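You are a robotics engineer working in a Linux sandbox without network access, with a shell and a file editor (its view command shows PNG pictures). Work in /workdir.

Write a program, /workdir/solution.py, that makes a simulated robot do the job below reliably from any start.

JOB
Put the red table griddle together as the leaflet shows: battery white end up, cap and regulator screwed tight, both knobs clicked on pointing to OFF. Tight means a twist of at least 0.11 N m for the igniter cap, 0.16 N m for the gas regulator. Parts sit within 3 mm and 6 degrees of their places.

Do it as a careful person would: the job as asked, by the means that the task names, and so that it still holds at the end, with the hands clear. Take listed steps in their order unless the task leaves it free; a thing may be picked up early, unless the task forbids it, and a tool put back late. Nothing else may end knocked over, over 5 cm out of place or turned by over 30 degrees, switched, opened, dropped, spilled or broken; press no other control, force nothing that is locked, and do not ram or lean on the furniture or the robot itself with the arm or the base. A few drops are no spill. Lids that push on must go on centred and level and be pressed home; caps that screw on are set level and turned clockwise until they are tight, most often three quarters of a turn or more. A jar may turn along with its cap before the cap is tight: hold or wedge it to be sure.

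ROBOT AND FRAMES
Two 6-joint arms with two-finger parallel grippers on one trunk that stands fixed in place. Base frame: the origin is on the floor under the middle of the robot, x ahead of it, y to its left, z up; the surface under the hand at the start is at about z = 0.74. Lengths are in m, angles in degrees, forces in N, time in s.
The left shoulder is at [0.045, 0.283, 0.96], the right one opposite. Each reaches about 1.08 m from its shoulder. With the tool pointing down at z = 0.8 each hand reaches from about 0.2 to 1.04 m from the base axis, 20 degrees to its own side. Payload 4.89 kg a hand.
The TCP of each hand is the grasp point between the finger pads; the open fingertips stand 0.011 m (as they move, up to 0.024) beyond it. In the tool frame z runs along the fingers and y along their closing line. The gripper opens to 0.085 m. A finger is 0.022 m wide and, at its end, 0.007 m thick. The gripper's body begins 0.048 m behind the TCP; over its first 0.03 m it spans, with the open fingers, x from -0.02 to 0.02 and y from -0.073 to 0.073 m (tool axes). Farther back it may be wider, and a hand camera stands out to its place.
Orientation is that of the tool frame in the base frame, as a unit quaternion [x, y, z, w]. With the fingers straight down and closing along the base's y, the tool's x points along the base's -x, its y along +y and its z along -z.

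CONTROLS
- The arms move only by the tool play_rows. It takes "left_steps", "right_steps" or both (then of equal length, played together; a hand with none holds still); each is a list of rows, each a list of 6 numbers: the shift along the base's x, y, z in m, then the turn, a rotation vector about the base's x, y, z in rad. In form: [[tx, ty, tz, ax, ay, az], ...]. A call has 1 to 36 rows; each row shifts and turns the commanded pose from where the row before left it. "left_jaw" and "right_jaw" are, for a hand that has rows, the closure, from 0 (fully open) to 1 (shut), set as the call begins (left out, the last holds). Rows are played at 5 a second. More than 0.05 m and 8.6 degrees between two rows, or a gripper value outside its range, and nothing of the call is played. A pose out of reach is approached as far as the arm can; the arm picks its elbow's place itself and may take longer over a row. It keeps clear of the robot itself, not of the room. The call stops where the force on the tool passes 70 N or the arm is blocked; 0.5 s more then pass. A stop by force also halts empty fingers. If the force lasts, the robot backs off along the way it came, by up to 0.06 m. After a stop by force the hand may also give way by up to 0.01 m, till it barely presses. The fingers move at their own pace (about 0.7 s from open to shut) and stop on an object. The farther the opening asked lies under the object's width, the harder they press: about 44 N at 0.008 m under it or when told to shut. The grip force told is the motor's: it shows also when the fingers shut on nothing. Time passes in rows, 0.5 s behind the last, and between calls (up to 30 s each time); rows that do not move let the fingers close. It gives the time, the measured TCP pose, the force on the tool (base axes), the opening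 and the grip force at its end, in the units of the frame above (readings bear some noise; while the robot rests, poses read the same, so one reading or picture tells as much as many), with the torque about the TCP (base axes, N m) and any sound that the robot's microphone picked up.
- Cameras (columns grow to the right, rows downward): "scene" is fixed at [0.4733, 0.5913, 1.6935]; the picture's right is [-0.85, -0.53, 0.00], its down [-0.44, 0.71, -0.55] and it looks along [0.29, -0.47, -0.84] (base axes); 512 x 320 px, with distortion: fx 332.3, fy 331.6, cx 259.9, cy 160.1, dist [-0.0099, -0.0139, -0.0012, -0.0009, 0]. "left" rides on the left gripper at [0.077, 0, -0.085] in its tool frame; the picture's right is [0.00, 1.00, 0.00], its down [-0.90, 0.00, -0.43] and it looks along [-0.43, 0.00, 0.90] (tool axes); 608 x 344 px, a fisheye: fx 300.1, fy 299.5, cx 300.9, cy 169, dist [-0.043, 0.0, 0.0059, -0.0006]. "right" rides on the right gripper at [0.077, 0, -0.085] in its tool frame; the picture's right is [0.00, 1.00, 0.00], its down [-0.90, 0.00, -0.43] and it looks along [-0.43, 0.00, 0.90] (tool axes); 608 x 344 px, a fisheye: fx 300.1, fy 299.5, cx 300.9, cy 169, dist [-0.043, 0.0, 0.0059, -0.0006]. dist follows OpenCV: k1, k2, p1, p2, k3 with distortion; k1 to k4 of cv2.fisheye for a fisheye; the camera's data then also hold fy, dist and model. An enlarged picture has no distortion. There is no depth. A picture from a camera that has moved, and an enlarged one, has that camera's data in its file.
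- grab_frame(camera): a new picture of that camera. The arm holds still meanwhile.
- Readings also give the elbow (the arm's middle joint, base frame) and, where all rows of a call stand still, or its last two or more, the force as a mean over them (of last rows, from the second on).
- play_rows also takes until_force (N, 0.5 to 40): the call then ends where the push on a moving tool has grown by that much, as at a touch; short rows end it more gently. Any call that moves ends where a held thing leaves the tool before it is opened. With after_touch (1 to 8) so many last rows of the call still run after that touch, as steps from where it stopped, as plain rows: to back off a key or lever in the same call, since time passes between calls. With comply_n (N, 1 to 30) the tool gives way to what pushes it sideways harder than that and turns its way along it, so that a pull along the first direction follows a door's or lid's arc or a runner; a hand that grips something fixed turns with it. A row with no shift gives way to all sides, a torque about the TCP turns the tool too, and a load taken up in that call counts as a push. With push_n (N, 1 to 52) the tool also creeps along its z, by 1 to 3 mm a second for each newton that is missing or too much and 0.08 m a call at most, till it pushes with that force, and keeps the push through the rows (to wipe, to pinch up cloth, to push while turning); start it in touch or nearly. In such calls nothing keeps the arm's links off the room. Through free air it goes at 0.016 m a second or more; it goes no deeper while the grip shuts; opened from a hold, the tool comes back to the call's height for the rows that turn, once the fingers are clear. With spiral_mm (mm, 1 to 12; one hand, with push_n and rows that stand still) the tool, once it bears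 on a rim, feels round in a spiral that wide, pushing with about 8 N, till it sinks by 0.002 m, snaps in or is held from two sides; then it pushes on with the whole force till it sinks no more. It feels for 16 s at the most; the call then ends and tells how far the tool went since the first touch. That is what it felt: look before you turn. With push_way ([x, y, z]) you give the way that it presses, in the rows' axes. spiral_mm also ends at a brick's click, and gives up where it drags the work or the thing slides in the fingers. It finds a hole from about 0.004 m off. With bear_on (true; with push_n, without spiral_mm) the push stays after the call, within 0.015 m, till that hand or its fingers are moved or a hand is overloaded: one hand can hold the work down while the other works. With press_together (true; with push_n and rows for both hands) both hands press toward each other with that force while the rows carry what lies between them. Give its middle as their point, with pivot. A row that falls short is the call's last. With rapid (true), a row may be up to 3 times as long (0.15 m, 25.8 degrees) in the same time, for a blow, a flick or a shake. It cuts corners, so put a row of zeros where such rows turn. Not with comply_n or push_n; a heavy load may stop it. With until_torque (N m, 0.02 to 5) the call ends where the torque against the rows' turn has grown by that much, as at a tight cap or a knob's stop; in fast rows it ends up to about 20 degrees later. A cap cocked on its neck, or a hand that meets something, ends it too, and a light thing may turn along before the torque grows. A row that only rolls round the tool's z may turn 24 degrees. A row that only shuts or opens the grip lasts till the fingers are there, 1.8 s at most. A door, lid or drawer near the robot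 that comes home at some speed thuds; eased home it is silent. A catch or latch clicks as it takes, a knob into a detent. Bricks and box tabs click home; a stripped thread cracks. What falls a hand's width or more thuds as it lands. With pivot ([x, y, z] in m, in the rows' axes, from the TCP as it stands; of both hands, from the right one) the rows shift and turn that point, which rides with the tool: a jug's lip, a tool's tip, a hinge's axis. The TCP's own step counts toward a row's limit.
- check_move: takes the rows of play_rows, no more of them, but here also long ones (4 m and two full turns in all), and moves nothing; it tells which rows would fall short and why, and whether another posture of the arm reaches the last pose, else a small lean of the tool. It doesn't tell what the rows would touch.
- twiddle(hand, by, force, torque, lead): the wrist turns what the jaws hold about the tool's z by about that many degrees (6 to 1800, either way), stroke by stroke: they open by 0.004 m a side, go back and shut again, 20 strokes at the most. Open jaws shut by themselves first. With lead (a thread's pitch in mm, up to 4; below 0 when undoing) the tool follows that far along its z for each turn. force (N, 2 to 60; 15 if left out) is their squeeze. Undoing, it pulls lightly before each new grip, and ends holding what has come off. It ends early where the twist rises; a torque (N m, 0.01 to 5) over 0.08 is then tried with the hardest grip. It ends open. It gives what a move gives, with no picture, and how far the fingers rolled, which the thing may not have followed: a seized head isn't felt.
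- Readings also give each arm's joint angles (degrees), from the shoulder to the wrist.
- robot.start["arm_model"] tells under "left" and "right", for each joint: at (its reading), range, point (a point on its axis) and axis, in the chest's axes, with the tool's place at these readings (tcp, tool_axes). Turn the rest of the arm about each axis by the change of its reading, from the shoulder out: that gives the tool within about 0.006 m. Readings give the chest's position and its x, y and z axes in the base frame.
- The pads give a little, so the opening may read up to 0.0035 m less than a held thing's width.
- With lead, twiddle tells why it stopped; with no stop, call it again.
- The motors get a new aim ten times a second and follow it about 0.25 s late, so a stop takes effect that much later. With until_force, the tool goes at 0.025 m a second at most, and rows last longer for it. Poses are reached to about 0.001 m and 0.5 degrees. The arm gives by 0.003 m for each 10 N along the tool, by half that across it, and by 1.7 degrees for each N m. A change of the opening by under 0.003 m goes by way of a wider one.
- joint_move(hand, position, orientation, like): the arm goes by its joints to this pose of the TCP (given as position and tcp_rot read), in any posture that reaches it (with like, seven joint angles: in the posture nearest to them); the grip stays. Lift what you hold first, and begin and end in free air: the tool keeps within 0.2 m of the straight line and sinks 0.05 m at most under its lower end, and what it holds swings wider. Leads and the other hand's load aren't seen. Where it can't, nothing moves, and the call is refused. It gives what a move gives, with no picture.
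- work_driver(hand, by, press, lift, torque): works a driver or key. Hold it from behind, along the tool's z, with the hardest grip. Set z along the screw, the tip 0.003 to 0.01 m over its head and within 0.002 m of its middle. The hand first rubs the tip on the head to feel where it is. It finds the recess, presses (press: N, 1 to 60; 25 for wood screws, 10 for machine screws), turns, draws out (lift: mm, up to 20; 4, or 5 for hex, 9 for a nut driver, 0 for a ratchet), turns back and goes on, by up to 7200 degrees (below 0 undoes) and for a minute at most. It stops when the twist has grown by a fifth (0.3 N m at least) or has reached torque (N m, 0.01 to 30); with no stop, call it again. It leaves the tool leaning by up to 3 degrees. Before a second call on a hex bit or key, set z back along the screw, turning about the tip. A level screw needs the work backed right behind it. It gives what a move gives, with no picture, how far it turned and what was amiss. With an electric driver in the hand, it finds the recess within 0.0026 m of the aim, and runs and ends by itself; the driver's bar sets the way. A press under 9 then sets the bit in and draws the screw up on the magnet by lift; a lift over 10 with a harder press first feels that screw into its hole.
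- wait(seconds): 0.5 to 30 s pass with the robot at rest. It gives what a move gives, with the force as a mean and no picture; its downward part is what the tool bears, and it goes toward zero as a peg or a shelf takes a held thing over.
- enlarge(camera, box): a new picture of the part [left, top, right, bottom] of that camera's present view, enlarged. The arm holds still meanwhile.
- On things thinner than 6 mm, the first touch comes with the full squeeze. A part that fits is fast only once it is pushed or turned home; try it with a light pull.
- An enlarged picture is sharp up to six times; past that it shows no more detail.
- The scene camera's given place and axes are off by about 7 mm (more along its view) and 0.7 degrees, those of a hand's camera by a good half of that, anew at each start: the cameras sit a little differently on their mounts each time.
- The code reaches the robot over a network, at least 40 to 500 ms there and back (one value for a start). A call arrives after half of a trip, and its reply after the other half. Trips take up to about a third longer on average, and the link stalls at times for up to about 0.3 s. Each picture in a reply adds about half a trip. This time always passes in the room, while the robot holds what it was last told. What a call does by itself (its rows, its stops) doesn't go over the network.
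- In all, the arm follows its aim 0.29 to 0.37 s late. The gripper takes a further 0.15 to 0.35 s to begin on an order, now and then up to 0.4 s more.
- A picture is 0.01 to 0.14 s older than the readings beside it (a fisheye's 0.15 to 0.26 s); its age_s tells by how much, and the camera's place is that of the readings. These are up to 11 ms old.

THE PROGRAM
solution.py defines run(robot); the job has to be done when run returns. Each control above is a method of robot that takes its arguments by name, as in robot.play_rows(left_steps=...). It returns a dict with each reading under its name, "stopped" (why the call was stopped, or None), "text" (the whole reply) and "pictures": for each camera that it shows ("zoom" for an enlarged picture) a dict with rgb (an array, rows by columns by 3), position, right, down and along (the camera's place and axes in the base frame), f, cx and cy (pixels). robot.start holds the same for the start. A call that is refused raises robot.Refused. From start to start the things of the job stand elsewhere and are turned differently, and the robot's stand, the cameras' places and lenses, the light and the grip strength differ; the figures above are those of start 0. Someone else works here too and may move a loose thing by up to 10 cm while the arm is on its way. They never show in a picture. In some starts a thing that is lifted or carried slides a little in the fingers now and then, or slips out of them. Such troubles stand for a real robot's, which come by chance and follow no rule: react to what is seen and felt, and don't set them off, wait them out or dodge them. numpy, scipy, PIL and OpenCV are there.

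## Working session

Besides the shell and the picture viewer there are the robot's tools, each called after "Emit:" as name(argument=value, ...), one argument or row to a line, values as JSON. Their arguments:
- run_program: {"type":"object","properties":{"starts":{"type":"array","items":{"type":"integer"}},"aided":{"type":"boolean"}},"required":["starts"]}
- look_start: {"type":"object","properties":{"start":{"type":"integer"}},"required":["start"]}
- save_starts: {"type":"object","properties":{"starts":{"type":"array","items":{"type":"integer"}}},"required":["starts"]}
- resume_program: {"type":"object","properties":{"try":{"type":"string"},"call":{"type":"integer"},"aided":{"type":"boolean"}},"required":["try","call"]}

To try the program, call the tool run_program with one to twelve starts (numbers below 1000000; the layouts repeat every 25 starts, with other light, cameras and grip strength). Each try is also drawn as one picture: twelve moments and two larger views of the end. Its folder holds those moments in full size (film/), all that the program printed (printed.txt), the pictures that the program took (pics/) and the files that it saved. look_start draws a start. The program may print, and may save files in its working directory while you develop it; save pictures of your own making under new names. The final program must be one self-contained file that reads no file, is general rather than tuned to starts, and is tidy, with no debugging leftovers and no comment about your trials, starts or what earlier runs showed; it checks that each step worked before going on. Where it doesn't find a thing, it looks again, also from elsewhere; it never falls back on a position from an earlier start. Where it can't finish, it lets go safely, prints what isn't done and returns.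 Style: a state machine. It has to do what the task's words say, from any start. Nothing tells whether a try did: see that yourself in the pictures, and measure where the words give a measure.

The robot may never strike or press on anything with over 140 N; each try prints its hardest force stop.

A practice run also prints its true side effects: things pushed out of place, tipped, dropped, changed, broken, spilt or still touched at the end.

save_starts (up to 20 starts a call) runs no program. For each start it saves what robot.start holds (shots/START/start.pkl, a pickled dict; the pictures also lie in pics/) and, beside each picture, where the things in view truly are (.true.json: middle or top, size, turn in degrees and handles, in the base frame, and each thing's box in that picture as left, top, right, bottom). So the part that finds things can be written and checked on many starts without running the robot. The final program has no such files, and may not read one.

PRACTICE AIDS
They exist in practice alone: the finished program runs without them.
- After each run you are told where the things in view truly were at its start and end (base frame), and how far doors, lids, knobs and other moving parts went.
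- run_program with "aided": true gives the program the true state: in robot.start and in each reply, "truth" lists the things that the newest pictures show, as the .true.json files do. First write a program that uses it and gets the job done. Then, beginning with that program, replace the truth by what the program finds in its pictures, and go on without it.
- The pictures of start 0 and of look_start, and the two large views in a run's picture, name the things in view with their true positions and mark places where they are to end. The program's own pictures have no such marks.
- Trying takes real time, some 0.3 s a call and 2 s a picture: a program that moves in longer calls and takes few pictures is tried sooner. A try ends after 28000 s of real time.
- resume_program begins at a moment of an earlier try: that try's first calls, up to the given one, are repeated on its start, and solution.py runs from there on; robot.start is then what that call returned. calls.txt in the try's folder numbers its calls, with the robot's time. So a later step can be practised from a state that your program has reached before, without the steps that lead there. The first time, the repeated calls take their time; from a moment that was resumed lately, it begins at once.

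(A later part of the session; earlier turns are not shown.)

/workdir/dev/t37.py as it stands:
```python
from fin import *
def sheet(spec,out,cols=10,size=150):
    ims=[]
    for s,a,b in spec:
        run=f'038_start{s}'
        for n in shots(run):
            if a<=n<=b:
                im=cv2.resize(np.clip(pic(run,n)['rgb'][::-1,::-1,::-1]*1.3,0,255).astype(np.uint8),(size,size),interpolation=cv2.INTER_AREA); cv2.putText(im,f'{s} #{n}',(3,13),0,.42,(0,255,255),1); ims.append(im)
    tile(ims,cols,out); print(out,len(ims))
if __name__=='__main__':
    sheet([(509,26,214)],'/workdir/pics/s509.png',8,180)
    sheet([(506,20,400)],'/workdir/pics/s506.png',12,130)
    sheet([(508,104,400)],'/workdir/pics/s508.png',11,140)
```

View /workdir/pics/s509.png

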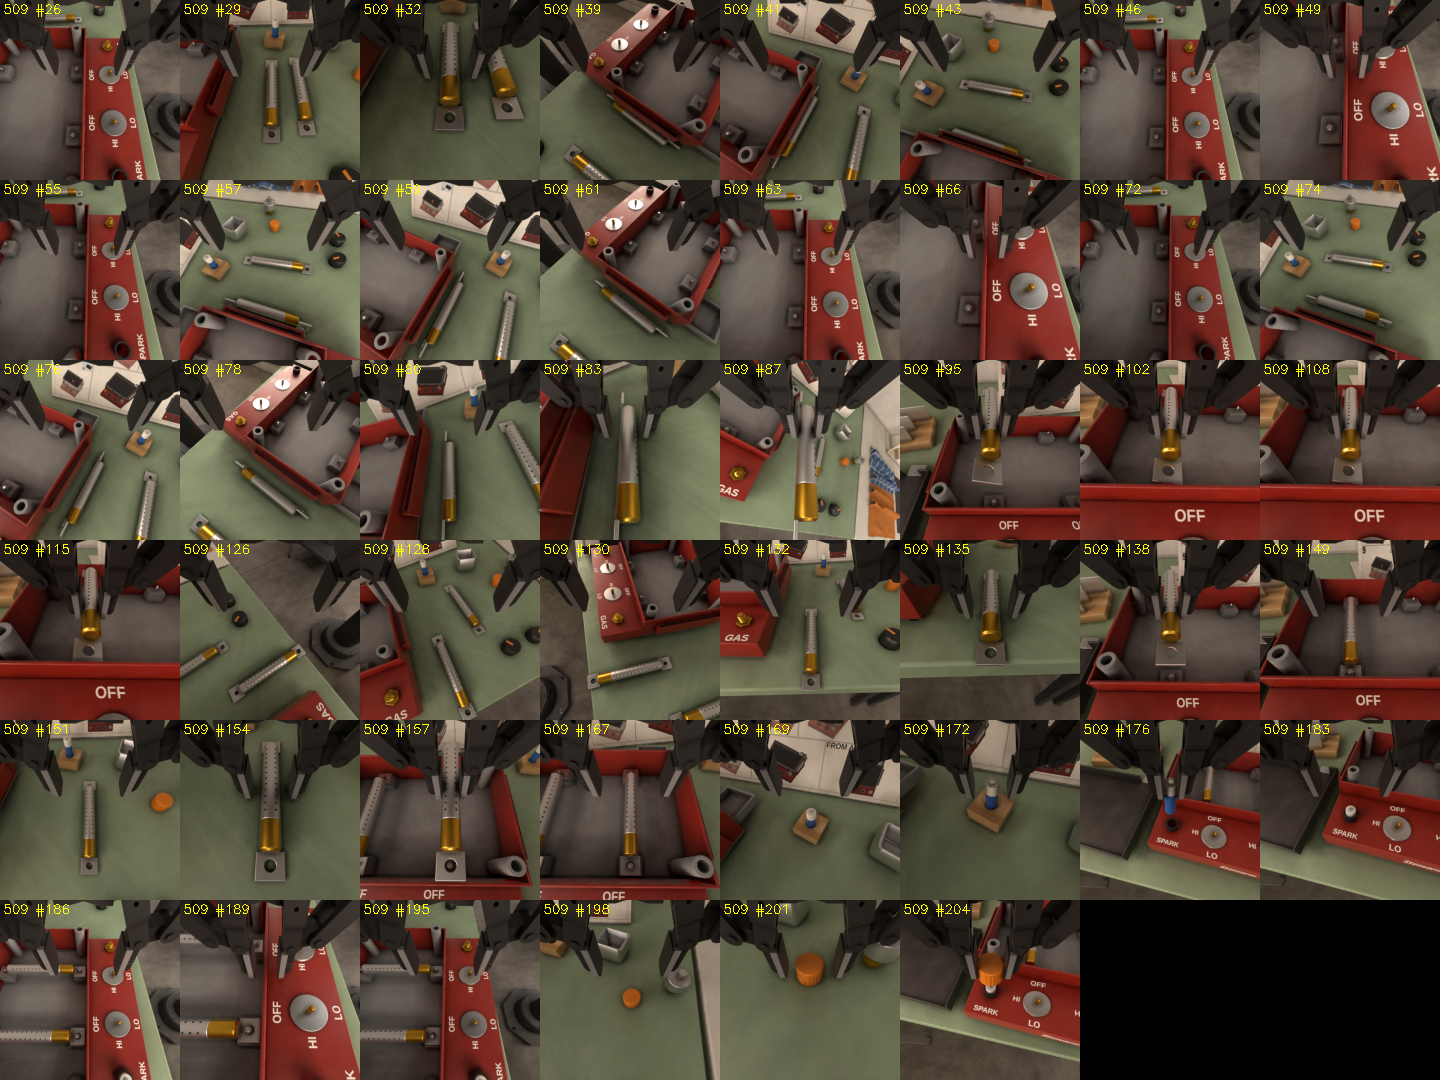

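View /workdir/pics/s506.png

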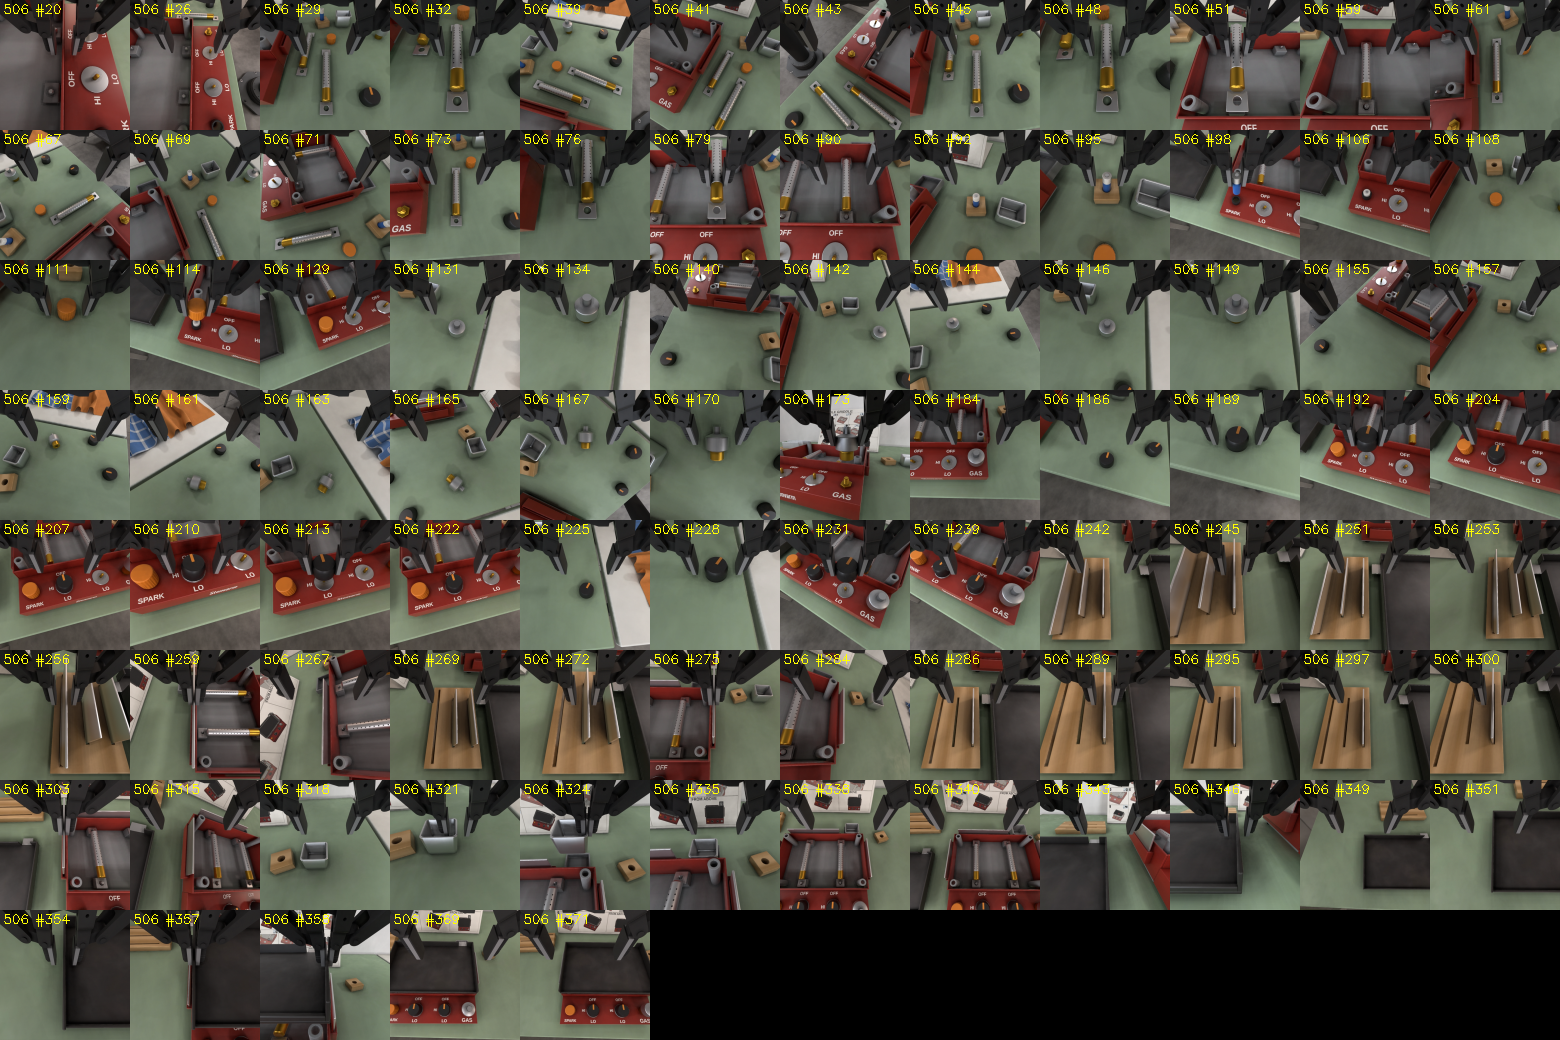

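View /workdir/pics/s508.png

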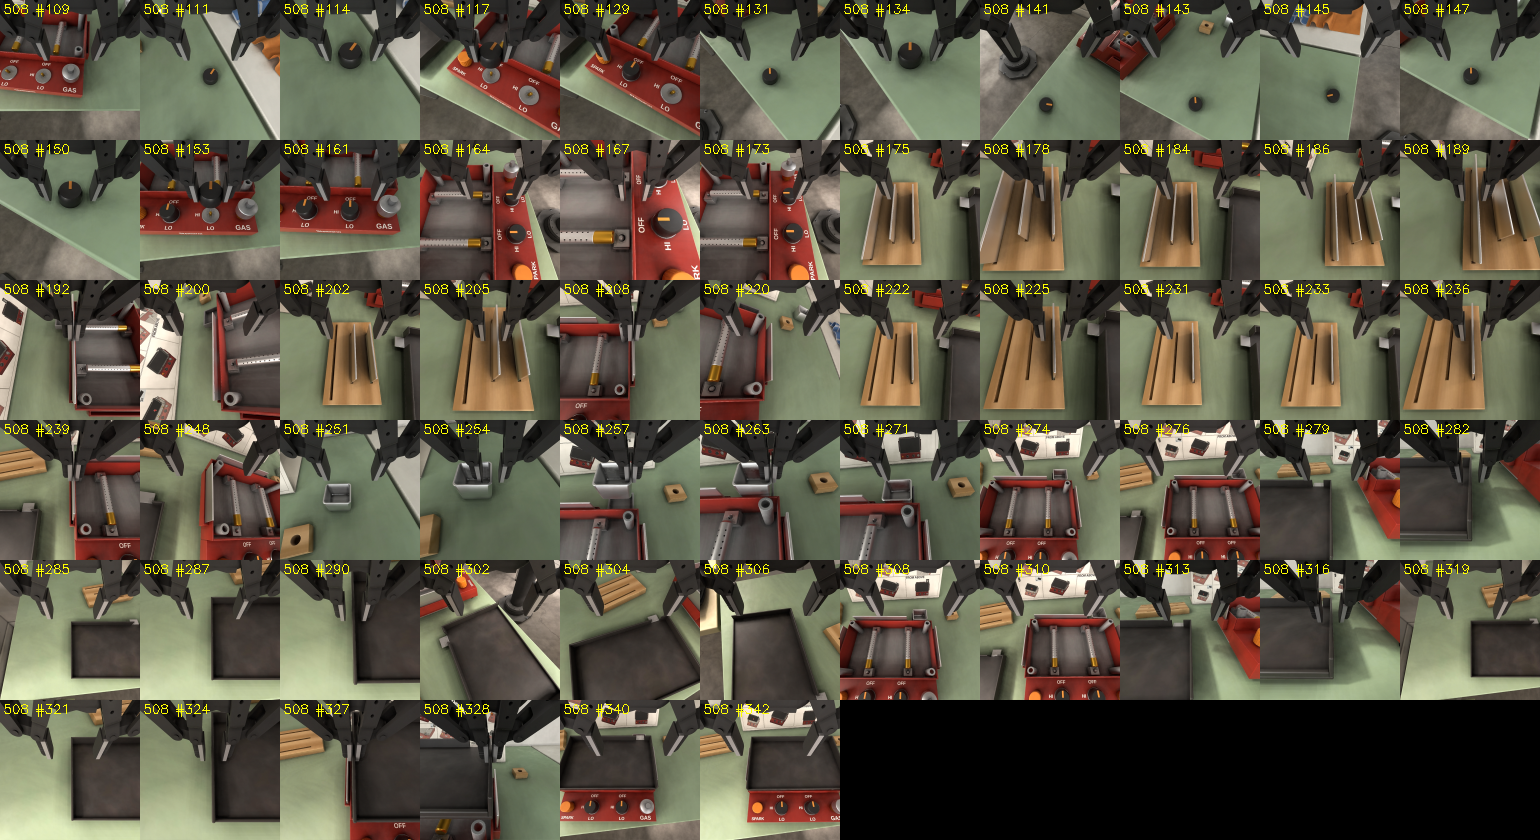

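```bash
cd /workdir/dev && python3 -c "
from t37 import *
sheet([(509,236,431),(502,26,75)],'/workdir/pics/sa.png',12,130)
sheet([(510,26,275),(511,88,140)],'/workdir/pics/sb.png',12,130)
sheet([(507,26,364)],'/workdir/pics/sc.png',12,130)
"
```

```text
/workdir/pics/sa.png 61
/workdir/pics/sb.png 68
/workdir/pics/sc.png 72
```

View /workdir/pics/sa.png

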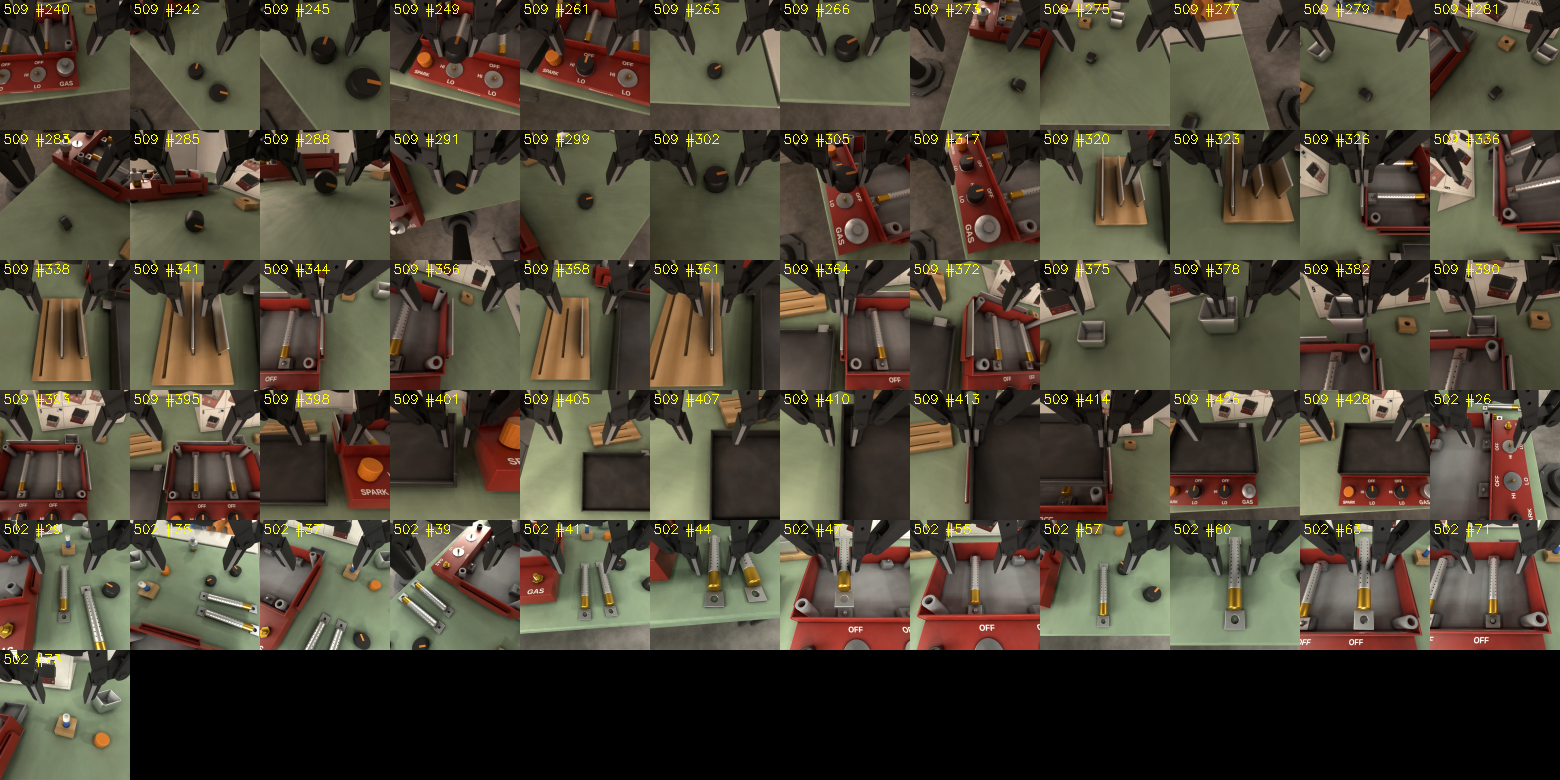

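View /workdir/pics/sb.png

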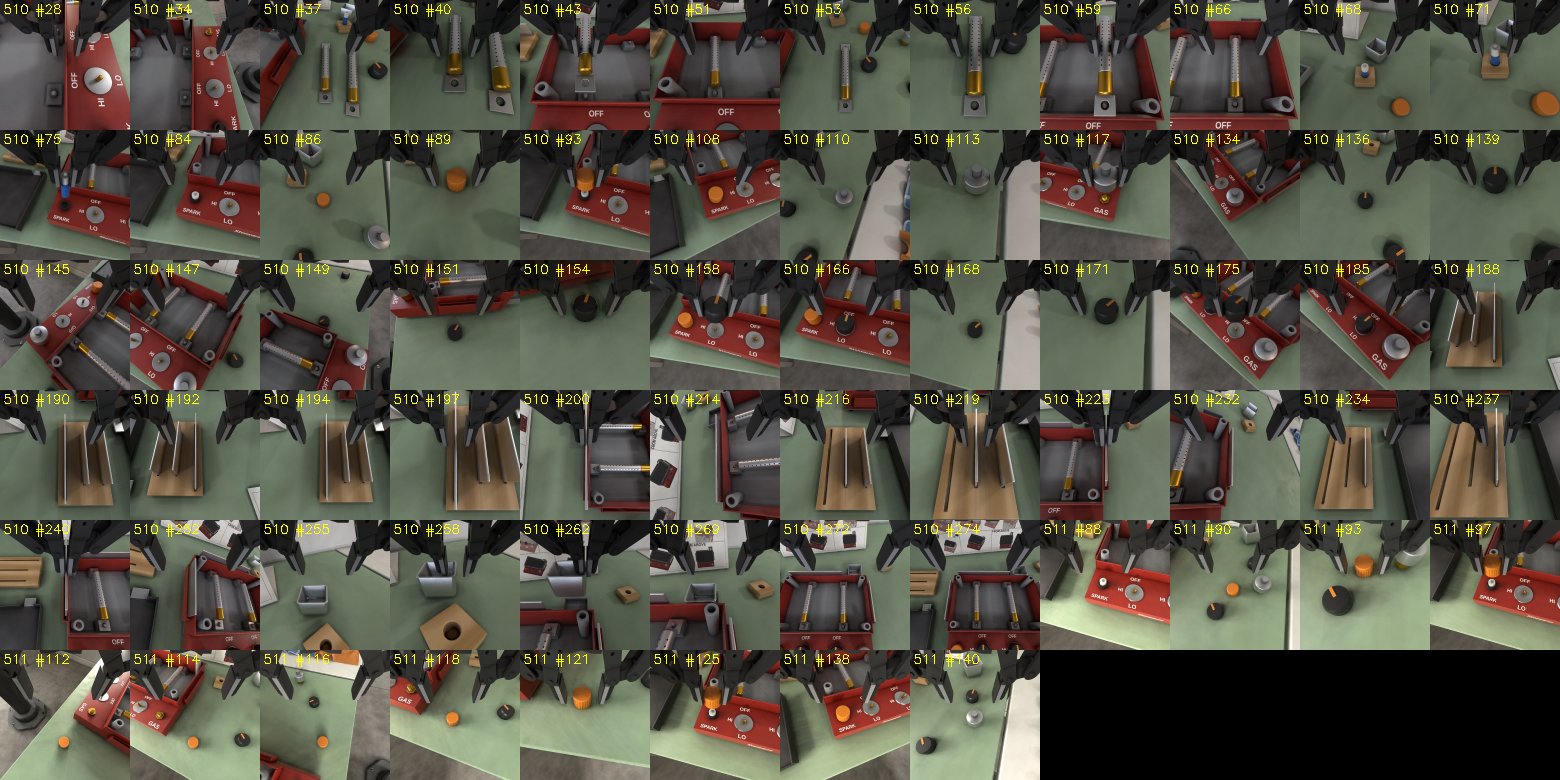

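View /workdir/pics/sc.png

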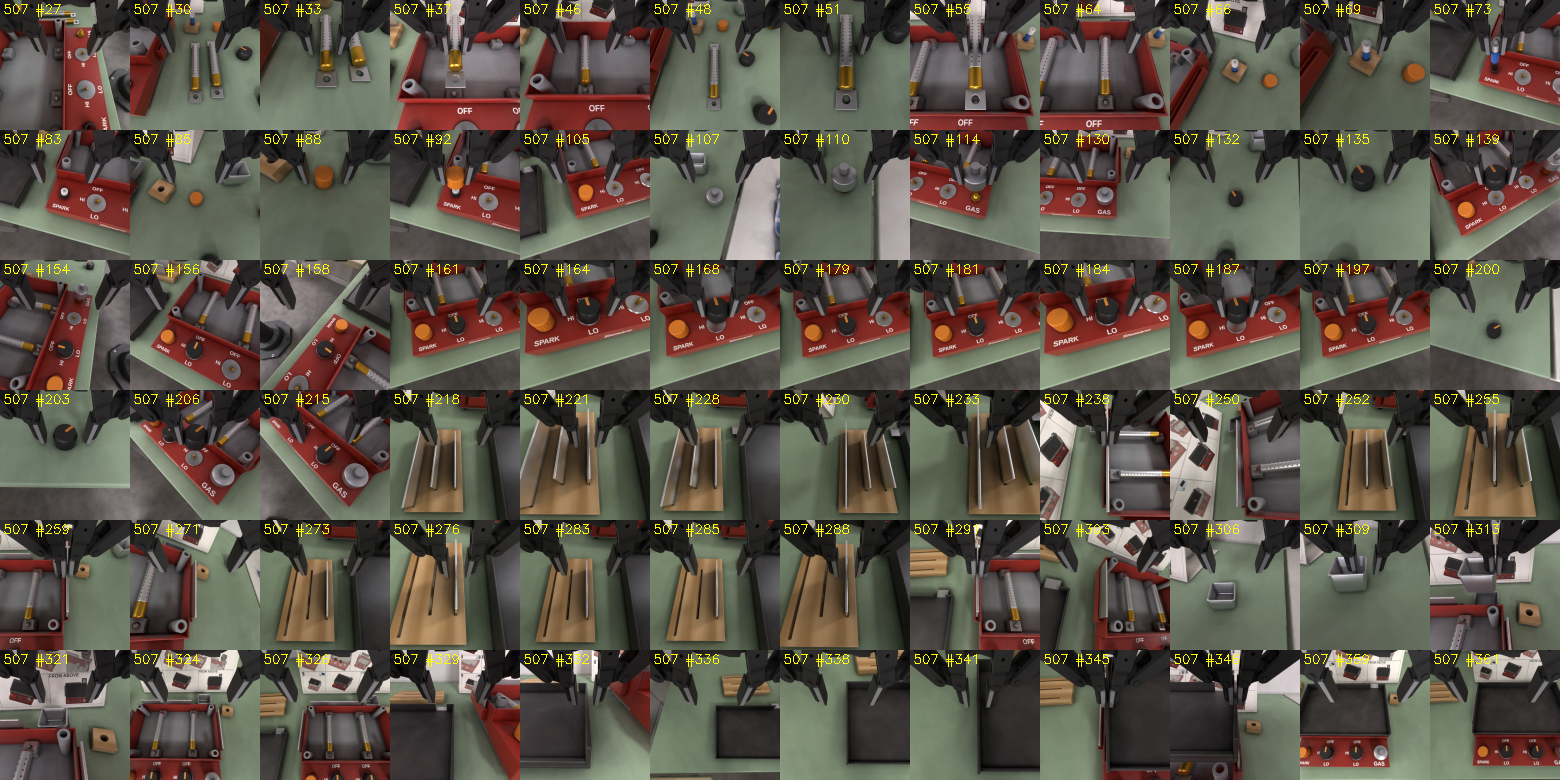

